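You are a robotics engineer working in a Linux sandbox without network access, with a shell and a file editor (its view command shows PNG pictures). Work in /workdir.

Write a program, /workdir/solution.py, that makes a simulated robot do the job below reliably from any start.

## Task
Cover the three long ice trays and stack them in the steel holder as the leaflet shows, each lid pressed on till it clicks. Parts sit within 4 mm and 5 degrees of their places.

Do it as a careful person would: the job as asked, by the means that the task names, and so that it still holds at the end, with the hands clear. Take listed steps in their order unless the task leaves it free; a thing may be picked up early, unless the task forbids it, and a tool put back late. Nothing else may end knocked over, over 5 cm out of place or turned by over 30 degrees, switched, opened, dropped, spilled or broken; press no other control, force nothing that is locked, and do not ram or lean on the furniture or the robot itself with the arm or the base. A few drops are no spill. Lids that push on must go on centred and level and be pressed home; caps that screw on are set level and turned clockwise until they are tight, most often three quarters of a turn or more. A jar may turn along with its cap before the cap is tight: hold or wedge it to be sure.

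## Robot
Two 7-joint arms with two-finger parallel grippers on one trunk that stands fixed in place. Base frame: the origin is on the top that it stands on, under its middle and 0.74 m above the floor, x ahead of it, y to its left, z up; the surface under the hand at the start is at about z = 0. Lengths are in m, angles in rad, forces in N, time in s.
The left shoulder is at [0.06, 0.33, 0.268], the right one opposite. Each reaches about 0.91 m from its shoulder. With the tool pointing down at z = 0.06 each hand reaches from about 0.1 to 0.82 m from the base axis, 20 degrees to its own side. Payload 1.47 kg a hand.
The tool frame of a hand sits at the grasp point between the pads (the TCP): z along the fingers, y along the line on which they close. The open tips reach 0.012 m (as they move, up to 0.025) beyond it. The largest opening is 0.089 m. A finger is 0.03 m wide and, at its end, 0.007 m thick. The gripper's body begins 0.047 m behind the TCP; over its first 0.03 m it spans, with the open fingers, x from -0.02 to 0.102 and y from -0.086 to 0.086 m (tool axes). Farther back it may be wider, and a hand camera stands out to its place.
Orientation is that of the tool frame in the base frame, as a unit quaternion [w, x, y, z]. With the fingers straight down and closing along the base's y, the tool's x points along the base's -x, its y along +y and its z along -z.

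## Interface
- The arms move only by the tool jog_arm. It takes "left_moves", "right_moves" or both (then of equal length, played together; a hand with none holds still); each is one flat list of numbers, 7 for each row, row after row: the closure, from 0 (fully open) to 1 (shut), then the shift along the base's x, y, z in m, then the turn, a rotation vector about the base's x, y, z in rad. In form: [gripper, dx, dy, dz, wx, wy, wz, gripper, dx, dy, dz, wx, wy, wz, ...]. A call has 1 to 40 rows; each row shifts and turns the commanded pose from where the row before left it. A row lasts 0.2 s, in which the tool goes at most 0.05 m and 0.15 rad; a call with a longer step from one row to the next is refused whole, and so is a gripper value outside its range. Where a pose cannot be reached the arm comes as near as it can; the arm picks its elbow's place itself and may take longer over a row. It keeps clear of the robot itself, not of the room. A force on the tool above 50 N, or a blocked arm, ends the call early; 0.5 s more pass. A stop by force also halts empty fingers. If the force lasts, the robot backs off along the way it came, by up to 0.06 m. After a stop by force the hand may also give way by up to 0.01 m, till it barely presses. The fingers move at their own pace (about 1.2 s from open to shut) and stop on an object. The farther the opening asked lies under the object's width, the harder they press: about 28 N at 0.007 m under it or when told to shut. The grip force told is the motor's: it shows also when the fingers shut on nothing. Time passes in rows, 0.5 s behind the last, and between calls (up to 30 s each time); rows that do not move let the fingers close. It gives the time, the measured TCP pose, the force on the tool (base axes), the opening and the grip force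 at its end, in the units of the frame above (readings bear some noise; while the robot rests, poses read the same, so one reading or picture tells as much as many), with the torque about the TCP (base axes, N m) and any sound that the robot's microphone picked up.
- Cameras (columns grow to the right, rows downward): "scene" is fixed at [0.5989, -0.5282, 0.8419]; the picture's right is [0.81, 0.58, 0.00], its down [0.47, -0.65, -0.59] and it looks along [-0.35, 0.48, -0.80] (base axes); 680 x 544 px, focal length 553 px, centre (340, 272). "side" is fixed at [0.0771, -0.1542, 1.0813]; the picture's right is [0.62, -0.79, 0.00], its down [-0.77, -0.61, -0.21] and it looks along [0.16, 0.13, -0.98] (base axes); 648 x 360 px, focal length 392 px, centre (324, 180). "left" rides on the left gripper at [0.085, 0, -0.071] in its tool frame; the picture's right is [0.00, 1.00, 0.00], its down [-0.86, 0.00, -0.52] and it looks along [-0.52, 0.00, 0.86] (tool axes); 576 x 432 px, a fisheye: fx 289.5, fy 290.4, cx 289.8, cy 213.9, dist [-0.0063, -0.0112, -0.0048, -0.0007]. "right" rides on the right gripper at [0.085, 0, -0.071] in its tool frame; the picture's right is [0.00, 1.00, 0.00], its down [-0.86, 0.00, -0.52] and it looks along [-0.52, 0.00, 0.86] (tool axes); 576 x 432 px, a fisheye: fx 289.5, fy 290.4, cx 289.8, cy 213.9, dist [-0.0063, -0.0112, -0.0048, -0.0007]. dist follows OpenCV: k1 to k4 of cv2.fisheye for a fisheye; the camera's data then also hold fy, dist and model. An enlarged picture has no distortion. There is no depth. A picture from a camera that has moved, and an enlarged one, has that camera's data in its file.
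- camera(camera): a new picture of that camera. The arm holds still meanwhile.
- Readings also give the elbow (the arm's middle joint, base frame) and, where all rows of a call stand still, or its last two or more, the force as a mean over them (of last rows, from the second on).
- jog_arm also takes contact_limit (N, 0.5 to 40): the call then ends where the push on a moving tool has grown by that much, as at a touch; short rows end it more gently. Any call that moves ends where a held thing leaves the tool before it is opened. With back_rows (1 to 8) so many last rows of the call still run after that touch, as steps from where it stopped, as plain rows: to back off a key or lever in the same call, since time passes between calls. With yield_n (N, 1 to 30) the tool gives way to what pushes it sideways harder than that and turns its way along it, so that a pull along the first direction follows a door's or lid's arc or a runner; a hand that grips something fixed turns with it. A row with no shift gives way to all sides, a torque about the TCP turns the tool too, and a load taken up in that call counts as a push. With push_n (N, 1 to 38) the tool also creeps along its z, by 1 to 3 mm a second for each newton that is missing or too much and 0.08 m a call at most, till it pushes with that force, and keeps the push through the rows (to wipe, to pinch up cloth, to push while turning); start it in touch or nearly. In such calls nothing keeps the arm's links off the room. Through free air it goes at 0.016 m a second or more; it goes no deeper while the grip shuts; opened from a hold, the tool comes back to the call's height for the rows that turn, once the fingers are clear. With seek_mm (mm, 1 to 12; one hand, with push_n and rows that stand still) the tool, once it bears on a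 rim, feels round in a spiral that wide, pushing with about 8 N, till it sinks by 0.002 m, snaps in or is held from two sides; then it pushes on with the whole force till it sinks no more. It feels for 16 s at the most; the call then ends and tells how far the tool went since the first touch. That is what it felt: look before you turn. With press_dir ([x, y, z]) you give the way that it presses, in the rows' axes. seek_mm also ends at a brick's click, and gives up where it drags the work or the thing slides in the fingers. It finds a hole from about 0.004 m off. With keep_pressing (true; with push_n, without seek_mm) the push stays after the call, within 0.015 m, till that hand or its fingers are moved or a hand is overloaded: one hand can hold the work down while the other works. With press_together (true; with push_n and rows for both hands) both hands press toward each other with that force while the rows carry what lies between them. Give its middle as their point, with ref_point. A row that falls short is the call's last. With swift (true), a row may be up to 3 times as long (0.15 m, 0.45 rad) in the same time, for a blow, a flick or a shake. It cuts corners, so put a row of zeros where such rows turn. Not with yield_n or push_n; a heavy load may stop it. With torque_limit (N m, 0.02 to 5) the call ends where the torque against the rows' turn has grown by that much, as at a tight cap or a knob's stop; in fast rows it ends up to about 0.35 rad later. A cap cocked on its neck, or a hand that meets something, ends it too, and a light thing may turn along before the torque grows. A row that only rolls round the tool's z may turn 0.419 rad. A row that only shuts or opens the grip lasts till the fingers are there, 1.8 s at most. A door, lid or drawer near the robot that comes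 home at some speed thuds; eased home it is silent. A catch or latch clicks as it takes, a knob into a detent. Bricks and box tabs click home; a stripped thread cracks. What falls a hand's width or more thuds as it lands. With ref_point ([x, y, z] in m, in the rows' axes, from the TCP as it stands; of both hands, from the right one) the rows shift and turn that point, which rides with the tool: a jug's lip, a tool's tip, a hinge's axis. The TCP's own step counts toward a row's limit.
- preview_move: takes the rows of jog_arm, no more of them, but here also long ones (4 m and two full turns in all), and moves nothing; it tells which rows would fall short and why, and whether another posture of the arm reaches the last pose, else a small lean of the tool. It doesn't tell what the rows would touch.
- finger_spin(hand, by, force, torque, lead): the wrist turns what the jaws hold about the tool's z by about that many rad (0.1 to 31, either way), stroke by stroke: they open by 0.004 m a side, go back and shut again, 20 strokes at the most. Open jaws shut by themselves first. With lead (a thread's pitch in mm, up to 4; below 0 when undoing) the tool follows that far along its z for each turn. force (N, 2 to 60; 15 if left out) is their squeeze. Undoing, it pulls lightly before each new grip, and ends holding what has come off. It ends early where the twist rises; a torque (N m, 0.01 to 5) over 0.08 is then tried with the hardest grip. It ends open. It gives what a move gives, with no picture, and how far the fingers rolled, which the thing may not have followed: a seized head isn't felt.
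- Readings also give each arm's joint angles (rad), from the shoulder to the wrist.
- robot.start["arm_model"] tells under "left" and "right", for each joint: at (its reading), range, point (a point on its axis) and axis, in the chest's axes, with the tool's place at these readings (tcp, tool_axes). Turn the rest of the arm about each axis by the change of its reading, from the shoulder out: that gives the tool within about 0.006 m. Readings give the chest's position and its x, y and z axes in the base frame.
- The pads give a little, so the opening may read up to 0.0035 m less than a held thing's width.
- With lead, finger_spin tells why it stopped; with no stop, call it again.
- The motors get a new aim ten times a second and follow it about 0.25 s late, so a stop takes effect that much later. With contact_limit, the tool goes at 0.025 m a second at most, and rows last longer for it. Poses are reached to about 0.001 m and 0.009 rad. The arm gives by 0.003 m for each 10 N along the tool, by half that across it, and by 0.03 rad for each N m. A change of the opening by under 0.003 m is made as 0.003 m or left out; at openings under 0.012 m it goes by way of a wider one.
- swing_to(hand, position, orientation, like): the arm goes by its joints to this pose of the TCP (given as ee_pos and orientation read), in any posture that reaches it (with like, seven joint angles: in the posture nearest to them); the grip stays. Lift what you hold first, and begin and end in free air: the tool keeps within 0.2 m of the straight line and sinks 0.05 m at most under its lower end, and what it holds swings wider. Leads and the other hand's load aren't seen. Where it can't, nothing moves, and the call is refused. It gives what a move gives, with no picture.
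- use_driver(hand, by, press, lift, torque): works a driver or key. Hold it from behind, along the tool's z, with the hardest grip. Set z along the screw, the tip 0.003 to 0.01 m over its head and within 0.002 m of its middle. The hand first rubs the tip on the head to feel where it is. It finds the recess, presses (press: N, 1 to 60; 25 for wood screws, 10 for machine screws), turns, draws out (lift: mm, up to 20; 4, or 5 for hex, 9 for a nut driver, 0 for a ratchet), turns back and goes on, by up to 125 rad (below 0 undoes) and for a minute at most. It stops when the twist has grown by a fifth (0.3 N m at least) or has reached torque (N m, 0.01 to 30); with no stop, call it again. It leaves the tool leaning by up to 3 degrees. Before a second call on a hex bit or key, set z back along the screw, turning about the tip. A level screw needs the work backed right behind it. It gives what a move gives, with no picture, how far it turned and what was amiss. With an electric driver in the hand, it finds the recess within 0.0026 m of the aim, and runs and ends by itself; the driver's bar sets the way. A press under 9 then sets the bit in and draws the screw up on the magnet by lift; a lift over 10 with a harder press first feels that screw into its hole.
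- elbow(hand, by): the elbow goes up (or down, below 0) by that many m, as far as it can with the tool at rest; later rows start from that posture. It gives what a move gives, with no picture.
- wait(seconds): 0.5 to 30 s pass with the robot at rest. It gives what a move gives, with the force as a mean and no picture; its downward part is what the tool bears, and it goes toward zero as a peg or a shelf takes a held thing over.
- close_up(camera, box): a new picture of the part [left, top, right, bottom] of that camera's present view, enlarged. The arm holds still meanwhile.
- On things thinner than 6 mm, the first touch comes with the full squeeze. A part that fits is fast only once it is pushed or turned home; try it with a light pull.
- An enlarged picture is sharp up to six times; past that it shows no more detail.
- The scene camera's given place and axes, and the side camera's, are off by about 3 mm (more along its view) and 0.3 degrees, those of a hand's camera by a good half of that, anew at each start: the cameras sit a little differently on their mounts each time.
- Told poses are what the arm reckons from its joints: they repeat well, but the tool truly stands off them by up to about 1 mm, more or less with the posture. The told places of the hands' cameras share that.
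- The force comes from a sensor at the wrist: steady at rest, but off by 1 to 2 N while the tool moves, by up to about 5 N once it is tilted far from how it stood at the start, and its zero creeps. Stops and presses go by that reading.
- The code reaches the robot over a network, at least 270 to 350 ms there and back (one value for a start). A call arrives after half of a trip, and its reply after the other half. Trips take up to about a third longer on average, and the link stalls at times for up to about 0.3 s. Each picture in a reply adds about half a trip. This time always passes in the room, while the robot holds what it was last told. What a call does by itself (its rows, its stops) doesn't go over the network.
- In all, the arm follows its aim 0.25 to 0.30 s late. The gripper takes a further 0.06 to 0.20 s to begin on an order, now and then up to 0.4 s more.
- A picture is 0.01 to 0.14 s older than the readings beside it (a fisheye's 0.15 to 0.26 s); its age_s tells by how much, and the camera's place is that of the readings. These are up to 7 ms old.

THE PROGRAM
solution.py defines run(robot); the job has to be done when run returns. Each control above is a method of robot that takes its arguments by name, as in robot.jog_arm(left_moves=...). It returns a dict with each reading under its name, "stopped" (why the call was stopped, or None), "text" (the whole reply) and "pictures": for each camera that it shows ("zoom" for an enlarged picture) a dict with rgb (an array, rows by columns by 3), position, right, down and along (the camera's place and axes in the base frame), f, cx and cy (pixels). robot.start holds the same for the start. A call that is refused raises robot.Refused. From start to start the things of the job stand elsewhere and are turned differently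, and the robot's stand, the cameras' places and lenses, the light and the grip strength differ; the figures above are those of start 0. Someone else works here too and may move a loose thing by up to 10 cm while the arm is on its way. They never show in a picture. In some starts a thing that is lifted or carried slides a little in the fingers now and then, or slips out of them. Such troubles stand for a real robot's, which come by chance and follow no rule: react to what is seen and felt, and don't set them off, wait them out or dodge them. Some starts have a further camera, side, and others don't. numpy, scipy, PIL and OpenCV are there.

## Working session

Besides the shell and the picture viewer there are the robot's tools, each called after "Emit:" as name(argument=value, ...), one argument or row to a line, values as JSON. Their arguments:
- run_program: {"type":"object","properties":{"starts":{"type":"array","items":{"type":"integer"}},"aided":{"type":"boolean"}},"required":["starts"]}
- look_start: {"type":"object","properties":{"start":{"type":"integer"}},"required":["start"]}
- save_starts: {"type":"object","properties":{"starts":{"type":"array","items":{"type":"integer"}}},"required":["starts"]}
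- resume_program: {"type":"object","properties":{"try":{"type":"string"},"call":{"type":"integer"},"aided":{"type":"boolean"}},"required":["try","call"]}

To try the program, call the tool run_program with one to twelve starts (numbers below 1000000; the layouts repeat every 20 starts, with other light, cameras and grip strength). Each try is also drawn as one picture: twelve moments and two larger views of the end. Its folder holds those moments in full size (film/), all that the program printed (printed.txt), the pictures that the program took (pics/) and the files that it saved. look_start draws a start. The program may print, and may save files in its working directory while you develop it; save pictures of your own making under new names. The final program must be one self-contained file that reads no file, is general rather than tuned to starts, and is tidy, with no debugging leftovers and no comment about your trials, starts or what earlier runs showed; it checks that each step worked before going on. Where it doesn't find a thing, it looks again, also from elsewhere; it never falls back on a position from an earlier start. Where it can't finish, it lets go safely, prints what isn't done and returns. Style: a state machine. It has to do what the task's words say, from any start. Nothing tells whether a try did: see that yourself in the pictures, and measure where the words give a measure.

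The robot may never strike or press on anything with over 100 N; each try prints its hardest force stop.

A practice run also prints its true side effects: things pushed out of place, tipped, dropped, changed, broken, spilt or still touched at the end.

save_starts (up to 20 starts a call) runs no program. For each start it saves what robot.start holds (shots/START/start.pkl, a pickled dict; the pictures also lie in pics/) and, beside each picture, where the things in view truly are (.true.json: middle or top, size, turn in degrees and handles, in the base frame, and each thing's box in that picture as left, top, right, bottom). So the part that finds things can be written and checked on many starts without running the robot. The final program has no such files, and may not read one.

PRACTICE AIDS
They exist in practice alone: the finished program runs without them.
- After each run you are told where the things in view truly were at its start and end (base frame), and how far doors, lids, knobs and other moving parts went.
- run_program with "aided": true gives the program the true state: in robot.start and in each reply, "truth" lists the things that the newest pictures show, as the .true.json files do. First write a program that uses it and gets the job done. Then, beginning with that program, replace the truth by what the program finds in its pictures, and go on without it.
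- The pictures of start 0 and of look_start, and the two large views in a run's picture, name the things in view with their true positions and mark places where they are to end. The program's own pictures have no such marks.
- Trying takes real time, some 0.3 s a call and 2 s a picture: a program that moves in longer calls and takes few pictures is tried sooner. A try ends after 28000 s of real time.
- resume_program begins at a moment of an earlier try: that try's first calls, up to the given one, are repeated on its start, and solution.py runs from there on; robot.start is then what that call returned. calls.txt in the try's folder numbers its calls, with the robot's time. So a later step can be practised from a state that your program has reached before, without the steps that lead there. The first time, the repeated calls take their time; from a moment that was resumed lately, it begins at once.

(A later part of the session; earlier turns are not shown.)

```bash
cd /workdir; cat > tr.py <<'E'
import json,glob,pickle
def truth(s):
    T={}
    for f in glob.glob(f'shots/{s}/pics/*.true.json'):
        for t in json.load(open(f))['things']:
            T[(t['name'],tuple(t['centre']))]=t
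    return [T[k] for k in sorted(T)]
if __name__=='__main__':
  for s in range(20):
    d=pickle.load(open(f'shots/{s}/start.pkl','rb'))
    print('==',s,list(d['pictures']),d['left_ee_pos'],d['right_ee_pos'],d['chest position'], [(c,p['position'].round(2).tolist(),p['f'],p['rgb'].shape[:2]) for c,p in d['pictures'].items() if c in('scene','side')],d['pictures']['left']['f'],d['pictures']['left']['rgb'].shape)
    for t in truth(s):
        print('  ',t['name'],t['centre'],t['size'],t['yaw'],t['tilt'],t['foot_top_z'],{k:v for k,v in t.items() if k not in('name','centre','size','yaw','tilt','foot_top_z','box')} or '')
E
python3 tr.py
```

```text
== 0 ['scene', 'right', 'left', 'side'] [0.3521, 0.1712, 0.323] [0.3401, -0.1947, 0.3688] [0.0001, 0.0, 0.2679] [('scene', [0.6, -0.53, 0.84], 552.9, (544, 680)), ('side', [0.08, -0.15, 1.08], 391.7, (360, 648))] 289.5 (432, 576, 3)
   blue lid board [0.353, -0.271, 0.008] [0.24, 0.25, 0.015] -79.0 0 [0.0, 0.015] 
   blue tray board [0.333, 0.313, 0.006] [0.24, 0.25, 0.011] -94.0 0 [0.0, 0.011] 
   ice tray leaflet [0.62, 0.007, 0.133] [0.42, 0.193, 0.265] -89.0 0 [0.0, 0.265] 
   long black ice tray [0.333, 0.313, 0.028] [0.172, 0.048, 0.04] -94.0 0 [0.008, 0.048] 
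   long milky lid [0.224, -0.212, 0.015] [0.177, 0.053, 0.013] 92.0 14 [0.0, 0.03] 
   long milky lid [0.353, -0.271, 0.022] [0.177, 0.053, 0.013] -79.0 0 [0.015, 0.028] 
   long milky lid [0.435, -0.256, 0.022] [0.177, 0.053, 0.013] -79.0 0 [0.015, 0.028] 
   long red ice tray [0.415, 0.307, 0.028] [0.172, 0.048, 0.04] -94.0 0 [0.008, 0.048] 
   long teal ice tray [0.25, 0.318, 0.028] [0.172, 0.048, 0.04] -94.0 0 [0.008, 0.048] 
   steel freezer holder [0.349, 0.049, 0.065] [0.204, 0.09, 0.13] 84.0 0 [0.0, 0.13] 
== 1 ['scene', 'right', 'left', 'side'] [0.4095, 0.2149, 0.322] [0.4388, -0.147, 0.2943] [0.0, -0.0001, 0.2679] [('scene', [0.3, 0.9, 0.64], 642.2, (544, 680)), ('side', [0.02, 0.08, 1.11], 473.0, (360, 648))] 289.5 (432, 576, 3)
   blue lid board [0.294, -0.21, 0.008] [0.24, 0.25, 0.015] -98.0 0 [0.0, 0.015] 
   blue tray board [0.264, 0.381, 0.006] [0.24, 0.25, 0.011] -97.0 0 [0.0, 0.011] 
   ice tray leaflet [0.565, 0.105, 0.133] [0.42, 0.193, 0.265] -89.0 0 [0.0, 0.265] 
   long black ice tray [0.264, 0.381, 0.028] [0.172, 0.048, 0.04] -97.0 0 [0.008, 0.048] 
   long milky lid [0.175, -0.121, 0.014] [0.177, 0.053, 0.013] 54.0 16 [0.0, 0.028] 
   long milky lid [0.294, -0.21, 0.022] [0.177, 0.053, 0.013] -98.0 0 [0.015, 0.028] 
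   long milky lid [0.376, -0.221, 0.022] [0.177, 0.053, 0.013] -98.0 0 [0.015, 0.028] 
   long red ice tray [0.346, 0.371, 0.028] [0.172, 0.048, 0.04] -97.0 0 [0.008, 0.048] 
   long teal ice tray [0.181, 0.39, 0.028] [0.172, 0.048, 0.04] -97.0 0 [0.008, 0.048] 
   steel freezer holder [0.323, 0.095, 0.065] [0.204, 0.09, 0.13] -95.0 0 [0.0, 0.13] 
== 2 ['scene', 'right', 'left', 'side'] [0.4351, 0.1573, 0.2932] [0.3384, -0.1973, 0.3525] [-0.0, 0.0001, 0.2679] [('scene', [0.52, -0.53, 0.88], 552.4, (544, 680)), ('side', [0.08, 0.13, 1.06], 422.2, (360, 648))] 289.5 (432, 576, 3)
   blue lid board [0.338, -0.294, 0.008] [0.24, 0.25, 0.015] -88.0 0 [0.0, 0.015] 
   blue tray board [0.364, 0.247, 0.006] [0.24, 0.25, 0.011] -95.0 0 [0.0, 0.011] 
   ice tray leaflet [0.615, -0.02, 0.133] [0.42, 0.193, 0.265] -90.0 0 [0.0, 0.265] 
   long black ice tray [0.364, 0.247, 0.028] [0.172, 0.048, 0.04] -95.0 0 [0.008, 0.048] 
   long milky lid [0.231, -0.253, 0.02] [0.177, 0.053, 0.013] -60.0 5 [0.008, 0.031] 
   long milky lid [0.347, -0.331, 0.02] [0.177, 0.053, 0.013] 95.0 4 [0.008, 0.033] 
   long milky lid [0.446, -0.221, 0.019] [0.177, 0.053, 0.013] 104.0 6 [0.008, 0.03] 
   long red ice tray [0.447, 0.24, 0.028] [0.172, 0.048, 0.04] -95.0 0 [0.008, 0.048] 
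   long teal ice tray [0.282, 0.255, 0.028] [0.172, 0.048, 0.04] -95.0 0 [0.008, 0.048] 
   steel freezer holder [0.377, -0.014, 0.065] [0.204, 0.09, 0.13] 38.0 0 [0.0, 0.13] 
== 3 ['scene', 'right', 'left', 'side'] [0.4316, 0.1674, 0.3007] [0.3686, -0.1328, 0.3118] [0.0001, -0.0, 0.2679] [('scene', [-0.0, 0.77, 0.64], 622.6, (544, 680)), ('side', [-0.21, 1.39, 1.02], 494.5, (360, 648))] 289.5 (432, 576, 3)
   blue lid board [0.357, -0.247, 0.008] [0.24, 0.25, 0.015] -87.0 0 [0.0, 0.015] 
   blue tray board [0.307, 0.314, 0.006] [0.24, 0.25, 0.011] -103.0 0 [0.0, 0.011] 
   ice tray leaflet [0.609, 0.023, 0.133] [0.42, 0.193, 0.265] -92.0 0 [0.0, 0.265] 
   long black ice tray [0.307, 0.314, 0.028] [0.172, 0.048, 0.04] -103.0 0 [0.008, 0.048] 
   long milky lid [0.228, -0.231, 0.019] [0.177, 0.053, 0.013] 117.0 12 [0.0, 0.038] 
   long milky lid [0.357, -0.247, 0.022] [0.177, 0.053, 0.013] -87.0 0 [0.015, 0.028] 
   long milky lid [0.446, -0.179, 0.019] [0.177, 0.053, 0.013] 87.0 6 [0.008, 0.031] 
   long red ice tray [0.388, 0.295, 0.028] [0.172, 0.048, 0.04] -103.0 0 [0.008, 0.048] 
   long teal ice tray [0.227, 0.333, 0.028] [0.172, 0.048, 0.04] -103.0 0 [0.008, 0.048] 
   steel freezer holder [0.327, 0.034, 0.065] [0.204, 0.09, 0.13] -41.0 0 [0.0, 0.13] 
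== 4 ['scene', 'right', 'left', 'side'] [0.3898, 0.0406, 0.2768] [0.3686, -0.2803, 0.3406] [-0.0001, -0.0, 0.2681] [('scene', [0.14, 0.75, 0.64], 634.1, (544, 680)), ('side', [0.62, -0.66, 0.73], 383.3, (360, 648))] 289.5 (432, 576, 3)
   blue lid board [0.34, -0.318, 0.008] [0.24, 0.25, 0.015] -88.0 0 [0.0, 0.015] 
   blue tray board [0.333, 0.236, 0.006] [0.24, 0.25, 0.011] -101.0 0 [0.0, 0.011] 
   ice tray leaflet [0.614, -0.097, 0.133] [0.42, 0.193, 0.265] -93.0 0 [0.0, 0.265] 
   long black ice tray [0.333, 0.236, 0.028] [0.172, 0.048, 0.04] -101.0 0 [0.008, 0.048] 
   long milky lid [0.227, -0.259, 0.019] [0.177, 0.053, 0.013] -111.0 6 [0.007, 0.031] 
   long milky lid [0.34, -0.318, 0.022] [0.177, 0.053, 0.013] -88.0 0 [0.015, 0.028] 
   long milky lid [0.423, -0.314, 0.022] [0.177, 0.053, 0.013] -88.0 0 [0.015, 0.028] 
   long red ice tray [0.415, 0.221, 0.028] [0.172, 0.048, 0.04] -101.0 0 [0.008, 0.048] 
   long teal ice tray [0.252, 0.252, 0.028] [0.172, 0.048, 0.04] -101.0 0 [0.008, 0.048] 
   steel freezer holder [0.308, -0.026, 0.065] [0.204, 0.09, 0.13] 168.0 0 [0.0, 0.13] 
== 5 ['scene', 'right', 'left', 'side'] [0.4366, 0.1544, 0.2602] [0.4288, -0.1735, 0.2976] [0.0001, 0.0, 0.2679] [('scene', [0.08, 0.82, 0.7], 688.5, (544, 680)), ('side', [-0.71, 2.5, 1.13], 494.5, (360, 648))] 289.5 (432, 576, 3)
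   blue lid board [0.351, -0.255, 0.008] [0.24, 0.25, 0.015] -101.0 0 [0.0, 0.015] 
   blue tray board [0.348, 0.339, 0.006] [0.24, 0.25, 0.011] -76.0 0 [0.0, 0.011] 
   ice tray leaflet [0.623, 0.03, 0.133] [0.42, 0.193, 0.265] -90.0 0 [0.0, 0.265] 
   long black ice tray [0.348, 0.339, 0.028] [0.172, 0.048, 0.04] -76.0 0 [0.008, 0.048] 
   long milky lid [0.217, -0.254, 0.017] [0.177, 0.053, 0.013] 26.0 7 [0.0, 0.034] 
   long milky lid [0.351, -0.255, 0.022] [0.177, 0.053, 0.013] -101.0 0 [0.015, 0.028] 
   long milky lid [0.433, -0.271, 0.022] [0.177, 0.053, 0.013] -101.0 0 [0.015, 0.028] 
   long red ice tray [0.428, 0.359, 0.028] [0.172, 0.048, 0.04] -76.0 0 [0.008, 0.048] 
   long teal ice tray [0.267, 0.319, 0.028] [0.172, 0.048, 0.04] -76.0 0 [0.008, 0.048] 
   steel freezer holder [0.278, 0.051, 0.065] [0.204, 0.09, 0.13] 111.0 0 [0.0, 0.13] 
== 6 ['scene', 'right', 'left', 'side'] [0.362, 0.1496, 0.3602] [0.3367, -0.2001, 0.3469] [0.0, -0.0, 0.2679] [('scene', [0.56, 0.65, 0.81], 637.0, (544, 680)), ('side', [-0.24, -0.43, 0.81], 494.5, (360, 648))] 289.5 (432, 576, 3)
   blue lid board [0.347, -0.274, 0.008] [0.24, 0.25, 0.015] -78.0 0 [0.0, 0.015] 
   blue tray board [0.307, 0.32, 0.006] [0.24, 0.25, 0.011] -114.0 0 [0.0, 0.011] 
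   ice tray leaflet [0.619, 0.025, 0.133] [0.42, 0.193, 0.265] -92.0 0 [0.0, 0.265] 
   long black ice tray [0.307, 0.32, 0.028] [0.172, 0.048, 0.04] -114.0 0 [0.008, 0.048] 
   long milky lid [0.266, -0.291, 0.022] [0.177, 0.053, 0.013] -78.0 0 [0.015, 0.028] 
   long milky lid [0.347, -0.286, 0.022] [0.177, 0.053, 0.013] 98.0 0 [0.015, 0.028] 
   long milky lid [0.436, -0.27, 0.022] [0.177, 0.053, 0.013] 92.0 0 [0.015, 0.028] 
   long red ice tray [0.382, 0.286, 0.028] [0.172, 0.048, 0.04] -114.0 0 [0.008, 0.048] 
   long teal ice tray [0.231, 0.355, 0.028] [0.172, 0.048, 0.04] -114.0 0 [0.008, 0.048] 
   steel freezer holder [0.376, 0.046, 0.065] [0.204, 0.09, 0.13] -12.0 0 [0.0, 0.13] 
== 7 ['scene', 'right', 'left', 'side'] [0.3652, 0.1411, 0.335] [0.3582, -0.1584, 0.3613] [-0.0001, 0.0001, 0.2677] [('scene', [-0.09, 0.01, 0.79], 333.8, (544, 680)), ('side', [0.52, 1.11, 0.93], 494.5, (360, 648))] 289.5 (432, 576, 3)
   blue lid board [0.315, -0.237, 0.008] [0.24, 0.25, 0.015] -82.0 0 [0.0, 0.015] 
   blue tray board [0.373, 0.396, 0.006] [0.24, 0.25, 0.011] -91.0 0 [0.0, 0.011] 
   ice tray leaflet [0.615, 0.038, 0.133] [0.42, 0.193, 0.265] -89.0 0 [0.0, 0.265] 
   long black ice tray [0.373, 0.396, 0.028] [0.172, 0.048, 0.04] -91.0 0 [0.008, 0.048] 
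   long milky lid [0.233, -0.249, 0.022] [0.177, 0.053, 0.013] -82.0 0 [0.015, 0.028] 
   long milky lid [0.315, -0.237, 0.022] [0.177, 0.053, 0.013] -82.0 0 [0.015, 0.028] 
   long milky lid [0.431, -0.285, 0.016] [0.177, 0.053, 0.013] 94.0 12 [0.001, 0.032] 
   long red ice tray [0.456, 0.395, 0.028] [0.172, 0.048, 0.04] -91.0 0 [0.008, 0.048] 
   long teal ice tray [0.29, 0.397, 0.028] [0.172, 0.048, 0.04] -91.0 0 [0.008, 0.048] 
   steel freezer holder [0.319, 0.085, 0.065] [0.204, 0.09, 0.13] -138.0 0 [0.0, 0.13] 
== 8 ['scene', 'right', 'left', 'side'] [0.4625, 0.0183, 0.3111] [0.4189, -0.4447, 0.2849] [0.0, 0.0001, 0.2681] [('scene', [0.13, 0.75, 0.66], 620.8, (544, 680)), ('side', [0.06, -0.11, 1.11], 494.5, (360, 648))] 289.5 (432, 576, 3)
   blue lid board [0.325, -0.342, 0.008] [0.24, 0.25, 0.015] -107.0 0 [0.0, 0.015] 
   blue tray board [0.329, 0.246, 0.006] [0.24, 0.25, 0.011] -103.0 0 [0.0, 0.011] 
   ice tray leaflet [0.61, -0.124, 0.133] [0.42, 0.193, 0.265] -92.0 0 [0.0, 0.265] 
   long black ice tray [0.329, 0.246, 0.028] [0.172, 0.048, 0.04] -103.0 0 [0.008, 0.048] 
   long milky lid [0.246, -0.318, 0.022] [0.177, 0.053, 0.013] -107.0 0 [0.015, 0.028] 
   long milky lid [0.325, -0.342, 0.022] [0.177, 0.053, 0.013] -107.0 0 [0.015, 0.028] 
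   long milky lid [0.405, -0.366, 0.022] [0.177, 0.053, 0.013] -107.0 0 [0.015, 0.028] 
   long red ice tray [0.41, 0.228, 0.028] [0.172, 0.048, 0.04] -103.0 0 [0.008, 0.048] 
   long teal ice tray [0.248, 0.264, 0.028] [0.172, 0.048, 0.04] -103.0 0 [0.008, 0.048] 
   steel freezer holder [0.353, -0.082, 0.065] [0.204, 0.09, 0.13] 30.0 0 [0.0, 0.13] 
== 9 ['scene', 'right', 'left', 'side'] [0.3821, 0.0841, 0.3551] [0.4084, -0.2179, 0.3076] [-0.0001, -0.0002, 0.2681] [('scene', [0.38, 0.67, 0.8], 585.1, (544, 680)), ('side', [0.01, 0.03, 1.08], 494.5, (360, 648))] 289.5 (432, 576, 3)
   blue lid board [0.373, -0.32, 0.008] [0.24, 0.25, 0.015] -92.0 0 [0.0, 0.015] 
   blue tray board [0.314, 0.273, 0.006] [0.24, 0.25, 0.011] -90.0 0 [0.0, 0.011] 
   ice tray leaflet [0.624, -0.048, 0.133] [0.42, 0.193, 0.265] -90.0 0 [0.0, 0.265] 
   long black ice tray [0.314, 0.273, 0.028] [0.172, 0.048, 0.04] -90.0 0 [0.008, 0.048] 
   long milky lid [0.266, -0.31, 0.019] [0.177, 0.053, 0.013] -92.0 5 [0.01, 0.028] 
   long milky lid [0.375, -0.199, 0.017] [0.177, 0.053, 0.013] 84.0 7 [0.0, 0.035] 
   long milky lid [0.456, -0.323, 0.022] [0.177, 0.053, 0.013] -92.0 0 [0.015, 0.028] 
   long red ice tray [0.397, 0.272, 0.028] [0.172, 0.048, 0.04] -90.0 0 [0.008, 0.048] 
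   long teal ice tray [0.231, 0.273, 0.028] [0.172, 0.048, 0.04] -90.0 0 [0.008, 0.048] 
   steel freezer holder [0.36, 0.051, 0.065] [0.204, 0.09, 0.13] 174.0 0 [0.0, 0.13] 
== 10 ['scene', 'right', 'left', 'side'] [0.4617, -0.0285, 0.302] [0.3803, -0.3161, 0.2917] [-0.0, 0.0001, 0.268] [('scene', [-0.15, -0.52, 0.92], 747.3, (544, 680)), ('side', [0.26, 0.89, 0.97], 494.5, (360, 648))] 289.5 (432, 576, 3)
   blue lid board [0.33, -0.326, 0.008] [0.24, 0.25, 0.015] -112.0 0 [0.0, 0.015] 
   blue tray board [0.331, 0.158, 0.006] [0.24, 0.25, 0.011] -81.0 0 [0.0, 0.011] 
   ice tray leaflet [0.607, -0.104, 0.133] [0.42, 0.193, 0.265] -90.0 0 [0.0, 0.265] 
   long black ice tray [0.331, 0.158, 0.028] [0.172, 0.048, 0.04] -81.0 0 [0.008, 0.048] 
   long milky lid [0.253, -0.295, 0.022] [0.177, 0.053, 0.013] -112.0 0 [0.015, 0.028] 
   long milky lid [0.33, -0.326, 0.022] [0.177, 0.053, 0.013] -112.0 0 [0.015, 0.028] 
   long milky lid [0.433, -0.415, 0.018] [0.177, 0.053, 0.013] 97.0 10 [0.0, 0.035] 
   long red ice tray [0.413, 0.171, 0.028] [0.172, 0.048, 0.04] -81.0 0 [0.008, 0.048] 
   long teal ice tray [0.249, 0.145, 0.028] [0.172, 0.048, 0.04] -81.0 0 [0.008, 0.048] 
   steel freezer holder [0.383, -0.094, 0.065] [0.204, 0.09, 0.13] -1.0 0 [0.0, 0.13] 
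== 11 ['scene', 'right', 'left', 'side'] [0.4631, 0.0051, 0.3124] [0.4445, -0.4361, 0.3226] [0.0001, 0.0001, 0.268] [('scene', [0.61, -0.71, 0.82], 553.5, (544, 680)), ('side', [-0.09, -0.38, 1.41], 465.5, (360, 648))] 289.5 (432, 576, 3)
   blue lid board [0.319, -0.361, 0.008] [0.24, 0.25, 0.015] -81.0 0 [0.0, 0.015] 
   blue tray board [0.349, 0.222, 0.006] [0.24, 0.25, 0.011] -91.0 0 [0.0, 0.011] 
   ice tray leaflet [0.6, -0.103, 0.133] [0.42, 0.193, 0.265] -88.0 0 [0.0, 0.265] 
   long black ice tray [0.349, 0.222, 0.028] [0.172, 0.048, 0.04] -91.0 0 [0.008, 0.048] 
   long milky lid [0.227, -0.466, 0.02] [0.177, 0.053, 0.013] 122.0 4 [0.011, 0.028] 
   long milky lid [0.319, -0.361, 0.022] [0.177, 0.053, 0.013] -81.0 0 [0.015, 0.028] 
   long milky lid [0.439, -0.407, 0.019] [0.177, 0.053, 0.013] 84.0 6 [0.007, 0.03] 
   long red ice tray [0.432, 0.221, 0.028] [0.172, 0.048, 0.04] -91.0 0 [0.008, 0.048] 
   long teal ice tray [0.266, 0.223, 0.028] [0.172, 0.048, 0.04] -91.0 0 [0.008, 0.048] 
   steel freezer holder [0.31, -0.024, 0.065] [0.204, 0.09, 0.13] 134.0 0 [0.0, 0.13] 
== 12 ['scene', 'right', 'left', 'side'] [0.3879, 0.0547, 0.3144] [0.4662, -0.4206, 0.2942] [-0.0001, 0.0, 0.2679] [('scene', [0.46, 0.66, 0.74], 675.1, (544, 680)), ('side', [-0.05, -0.02, 1.08], 494.5, (360, 648))] 289.5 (432, 576, 3)
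   blue lid board [0.344, -0.374, 0.008] [0.24, 0.25, 0.015] -91.0 0 [0.0, 0.015] 
   blue tray board [0.358, 0.192, 0.006] [0.24, 0.25, 0.011] -83.0 0 [0.0, 0.011] 
   ice tray leaflet [0.618, -0.071, 0.133] [0.42, 0.193, 0.265] -90.0 0 [0.0, 0.265] 
   long black ice tray [0.358, 0.192, 0.028] [0.172, 0.048, 0.04] -83.0 0 [0.008, 0.048] 
   long milky lid [0.238, -0.354, 0.021] [0.177, 0.053, 0.013] -73.0 6 [0.008, 0.034] 
   long milky lid [0.452, -0.42, 0.018] [0.177, 0.053, 0.013] -179.0 2 [0.008, 0.028] 
   long milky lid [0.461, -0.252, 0.015] [0.177, 0.053, 0.013] -92.0 9 [0.0, 0.029] 
   long red ice tray [0.445, 0.18, 0.028] [0.172, 0.048, 0.04] -84.0 0 [0.008, 0.048] 
   long teal ice tray [0.275, 0.183, 0.028] [0.172, 0.048, 0.04] -83.0 0 [0.008, 0.048] 
   steel freezer holder [0.293, -0.097, 0.065] [0.204, 0.09, 0.13] -36.0 0 [0.0, 0.13] 
== 13 ['scene', 'right', 'left', 'side'] [0.4044, 0.2261, 0.3132] [0.3741, -0.1142, 0.2948] [-0.0, -0.0, 0.2681] [('scene', [0.38, 0.76, 0.79], 747.3, (544, 680)), ('side', [0.02, 0.31, 1.08], 366.4, (360, 648))] 289.5 (432, 576, 3)
   blue lid board [0.299, -0.233, 0.008] [0.24, 0.25, 0.015] -106.0 0 [0.0, 0.015] 
   blue tray board [0.293, 0.331, 0.006] [0.24, 0.25, 0.011] -111.0 0 [0.0, 0.011] 
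   ice tray leaflet [0.568, 0.094, 0.133] [0.42, 0.193, 0.265] -91.0 0 [0.0, 0.265] 
   long black ice tray [0.274, 0.306, 0.029] [0.172, 0.048, 0.04] -112.0 0 [0.008, 0.049] 
   long milky lid [0.196, -0.149, 0.018] [0.177, 0.053, 0.013] -152.0 5 [0.004, 0.032] 
   long milky lid [0.321, -0.208, 0.022] [0.177, 0.053, 0.013] 77.0 0 [0.015, 0.028] 
   long milky lid [0.379, -0.255, 0.022] [0.177, 0.053, 0.013] -106.0 0 [0.015, 0.028] 
   long red ice tray [0.371, 0.302, 0.028] [0.172, 0.048, 0.04] -111.0 0 [0.008, 0.048] 
   long teal ice tray [0.215, 0.361, 0.028] [0.172, 0.048, 0.04] -111.0 0 [0.008, 0.048] 
   steel freezer holder [0.302, 0.077, 0.065] [0.204, 0.09, 0.13] -158.0 0 [0.0, 0.13] 
== 14 ['scene', 'right', 'left', 'side'] [0.4628, 0.0114, 0.3489] [0.4572, -0.4271, 0.334] [-0.0, 0.0001, 0.2679] [('scene', [0.07, -0.74, 0.79], 676.2, (544, 680)), ('side', [0.43, 0.7, 0.63], 395.0, (360, 648))] 289.5 (432, 576, 3)
   blue lid board [0.343, -0.373, 0.008] [0.24, 0.25, 0.015] -85.0 0 [0.0, 0.015] 
   blue tray board [0.314, 0.218, 0.006] [0.24, 0.25, 0.011] -80.0 0 [0.0, 0.011] 
   ice tray leaflet [0.612, -0.13, 0.133] [0.42, 0.193, 0.265] -89.0 0 [0.0, 0.265] 
   long black ice tray [0.314, 0.218, 0.028] [0.172, 0.048, 0.04] -80.0 0 [0.008, 0.048] 
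   long milky lid [0.212, -0.393, 0.017] [0.177, 0.053, 0.013] 38.0 7 [0.0, 0.033] 
   long milky lid [0.343, -0.373, 0.022] [0.177, 0.053, 0.013] -85.0 0 [0.015, 0.028] 
   long milky lid [0.439, -0.334, 0.021] [0.177, 0.053, 0.013] 100.0 4 [0.011, 0.03] 
   long red ice tray [0.396, 0.232, 0.028] [0.172, 0.048, 0.04] -80.0 0 [0.008, 0.048] 
   long teal ice tray [0.233, 0.203, 0.028] [0.172, 0.048, 0.04] -80.0 0 [0.008, 0.048] 
   steel freezer holder [0.342, -0.102, 0.065] [0.204, 0.09, 0.13] -143.0 0 [0.0, 0.13] 
== 15 ['scene', 'right', 'left', 'side'] [0.4457, 0.1245, 0.2657] [0.3587, -0.1575, 0.3173] [-0.0, -0.0, 0.2682] [('scene', [0.24, 0.67, 0.8], 686.8, (544, 680)), ('side', [-0.07, 0.12, 1.03], 494.5, (360, 648))] 289.5 (432, 576, 3)
   blue lid board [0.351, -0.225, 0.008] [0.24, 0.25, 0.015] -96.0 0 [0.0, 0.015] 
   blue tray board [0.328, 0.298, 0.006] [0.24, 0.25, 0.011] -91.0 0 [0.0, 0.011] 
   ice tray leaflet [0.602, 0.083, 0.133] [0.42, 0.193, 0.265] -90.0 0 [0.0, 0.265] 
   long black ice tray [0.328, 0.298, 0.028] [0.172, 0.048, 0.04] -91.0 0 [0.008, 0.048] 
   long milky lid [0.214, -0.277, 0.018] [0.177, 0.053, 0.013] 132.0 8 [0.0, 0.035] 
   long milky lid [0.351, -0.225, 0.022] [0.177, 0.053, 0.013] -96.0 0 [0.015, 0.028] 
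   long milky lid [0.433, -0.234, 0.022] [0.177, 0.053, 0.013] -96.0 0 [0.015, 0.028] 
   long red ice tray [0.411, 0.296, 0.028] [0.172, 0.048, 0.04] -91.0 0 [0.008, 0.048] 
   long teal ice tray [0.245, 0.3, 0.028] [0.172, 0.048, 0.04] -91.0 0 [0.008, 0.048] 
   steel freezer holder [0.283, 0.057, 0.065] [0.204, 0.09, 0.13] -150.0 0 [0.0, 0.13] 
== 16 ['scene', 'right', 'left', 'side'] [0.389, -0.0452, 0.2859] [0.1973, -0.7064, 0.3016] [0.0001, -0.0002, 0.268] [('scene', [0.43, 0.53, 0.79], 663.7, (544, 680)), ('side', [-0.02, 0.0, 1.13], 479.5, (360, 648))] 289.5 (432, 576, 3)
   blue lid board [0.281, -0.384, 0.008] [0.24, 0.25, 0.015] -103.0 0 [0.0, 0.015] 
   blue tray board [0.273, 0.186, 0.006] [0.24, 0.25, 0.011] -91.0 0 [0.0, 0.011] 
   ice tray leaflet [0.549, -0.034, 0.133] [0.42, 0.193, 0.265] -91.0 0 [0.0, 0.265] 
   long black ice tray [0.273, 0.186, 0.028] [0.172, 0.048, 0.04] -91.0 0 [0.008, 0.048] 
   long milky lid [0.184, -0.385, 0.022] [0.177, 0.053, 0.013] 85.0 0 [0.015, 0.028] 
   long milky lid [0.285, -0.369, 0.022] [0.177, 0.053, 0.013] -107.0 0 [0.015, 0.028] 
   long milky lid [0.361, -0.404, 0.022] [0.177, 0.053, 0.013] -103.0 0 [0.015, 0.028] 
   long red ice tray [0.356, 0.184, 0.028] [0.172, 0.048, 0.04] -91.0 0 [0.008, 0.048] 
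   long teal ice tray [0.19, 0.188, 0.028] [0.172, 0.048, 0.04] -91.0 0 [0.008, 0.048] 
   steel freezer holder [0.32, -0.09, 0.065] [0.204, 0.09, 0.13] -98.0 0 [0.0, 0.13] 
== 17 ['scene', 'right', 'left', 'side'] [0.4414, 0.1389, 0.2775] [0.4073, -0.2776, 0.2682] [0.0001, 0.0001, 0.2681] [('scene', [-0.09, 0.0, 0.79], 320.4, (544, 680)), ('side', [0.22, 0.73, 0.75], 441.1, (360, 648))] 289.5 (432, 576, 3)
   blue lid board [0.321, -0.238, 0.008] [0.24, 0.25, 0.015] -96.0 0 [0.0, 0.015] 
   blue tray board [0.354, 0.265, 0.006] [0.24, 0.25, 0.011] -79.0 0 [0.0, 0.011] 
   ice tray leaflet [0.624, 0.011, 0.133] [0.42, 0.193, 0.265] -91.0 0 [0.0, 0.265] 
   long black ice tray [0.354, 0.265, 0.028] [0.172, 0.048, 0.04] -79.0 0 [0.008, 0.048] 
   long milky lid [0.232, -0.211, 0.022] [0.177, 0.053, 0.013] 70.0 0 [0.015, 0.028] 
   long milky lid [0.321, -0.238, 0.022] [0.177, 0.053, 0.013] -96.0 0 [0.015, 0.028] 
   long milky lid [0.413, -0.31, 0.02] [0.177, 0.053, 0.013] -114.0 4 [0.009, 0.03] 
   long red ice tray [0.435, 0.281, 0.028] [0.172, 0.048, 0.04] -79.0 0 [0.008, 0.048] 
   long teal ice tray [0.272, 0.25, 0.028] [0.172, 0.048, 0.04] -79.0 0 [0.008, 0.048] 
   steel freezer holder [0.334, -0.003, 0.065] [0.204, 0.09, 0.13] -20.0 0 [0.0, 0.13] 
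== 18 ['scene', 'right', 'left', 'side'] [0.4214, 0.1908, 0.3084] [0.4061, -0.222, 0.2777] [-0.0001, 0.0001, 0.2679] [('scene', [-0.09, -0.5, 0.87], 746.2, (544, 680)), ('side', [0.14, 0.73, 0.82], 466.0, (360, 648))] 289.5 (432, 576, 3)
   blue lid board [0.353, -0.249, 0.008] [0.24, 0.25, 0.015] -99.0 0 [0.0, 0.015] 
   blue tray board [0.319, 0.329, 0.006] [0.24, 0.25, 0.011] -102.0 0 [0.0, 0.011] 
   ice tray leaflet [0.623, 0.029, 0.133] [0.42, 0.193, 0.265] -90.0 0 [0.0, 0.265] 
   long black ice tray [0.319, 0.329, 0.028] [0.172, 0.048, 0.04] -102.0 0 [0.008, 0.048] 
   long milky lid [0.271, -0.237, 0.022] [0.177, 0.053, 0.013] -99.0 0 [0.015, 0.028] 
   long milky lid [0.353, -0.249, 0.022] [0.177, 0.053, 0.013] -99.0 0 [0.015, 0.028] 
   long milky lid [0.469, -0.263, 0.019] [0.177, 0.053, 0.013] -95.0 7 [0.008, 0.029] 
   long red ice tray [0.4, 0.312, 0.028] [0.172, 0.048, 0.04] -102.0 0 [0.008, 0.048] 
   long teal ice tray [0.238, 0.345, 0.028] [0.172, 0.048, 0.04] -102.0 0 [0.008, 0.048] 
   steel freezer holder [0.327, 0.047, 0.065] [0.204, 0.09, 0.13] 31.0 0 [0.0, 0.13] 
== 19 ['scene', 'right', 'left', 'side'] [0.379, 0.0984, 0.3224] [0.4065, -0.222, 0.2685] [0.0001, 0.0001, 0.268] [('scene', [0.06, 0.74, 0.66], 681.1, (544, 680)), ('side', [-0.1, 1.37, 1.04], 494.5, (360, 648))] 289.5 (432, 576, 3)
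   blue lid board [0.358, -0.307, 0.008] [0.24, 0.25, 0.015] -89.0 0 [0.0, 0.015] 
   blue tray board [0.327, 0.289, 0.006] [0.24, 0.25, 0.011] -81.0 0 [0.0, 0.011] 
   ice tray leaflet [0.616, -0.025, 0.133] [0.42, 0.193, 0.265] -89.0 0 [0.0, 0.265] 
   long black ice tray [0.332, 0.298, 0.028] [0.172, 0.048, 0.04] 101.0 0 [0.008, 0.048] 
   long milky lid [0.24, -0.228, 0.016] [0.177, 0.053, 0.013] 91.0 12 [0.0, 0.031] 
   long milky lid [0.35, -0.392, 0.02] [0.177, 0.053, 0.013] 90.0 4 [0.007, 0.033] 
   long milky lid [0.451, -0.228, 0.02] [0.177, 0.053, 0.013] -74.0 4 [0.011, 0.028] 
   long red ice tray [0.409, 0.301, 0.028] [0.172, 0.048, 0.04] -81.0 0 [0.008, 0.048] 
   long teal ice tray [0.252, 0.258, 0.028] [0.172, 0.048, 0.04] -69.0 0 [0.008, 0.048] 
   steel freezer holder [0.285, 0.013, 0.065] [0.204, 0.09, 0.13] 19.0 0 [0.0, 0.13] 
```

```bash
cd /workdir; python3 -c "
import pickle,numpy as np,cv2
for g in range(4):
  ims=[]
  for s in range(g*6,min(20,g*6+6)):
    d=pickle.load(open(f'shots/{s}/start.pkl','rb'))
    im=d['pictures']['scene']['rgb']
    c=np.zeros((560,700,3),np.uint8)
    k=min(1,560/im.shape[0],700/im.shape[1]); im=cv2.resize(im,None,fx=k,fy=k)
    c[:im.shape[0],:im.shape[1]]=im
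    cv2.putText(c,str(s),(10,30),0,1,(255,0,0),2)
    ims.append(c)
  while len(ims)<6: ims.append(ims[0]*0)
  cv2.imwrite(f'/tmp/sc{g}.png',np.vstack([np.hstack(ims[:3]),np.hstack(ims[3:])])[...,::-1])
print(cv2.__version__)
"
```

```text
4.12.0
```

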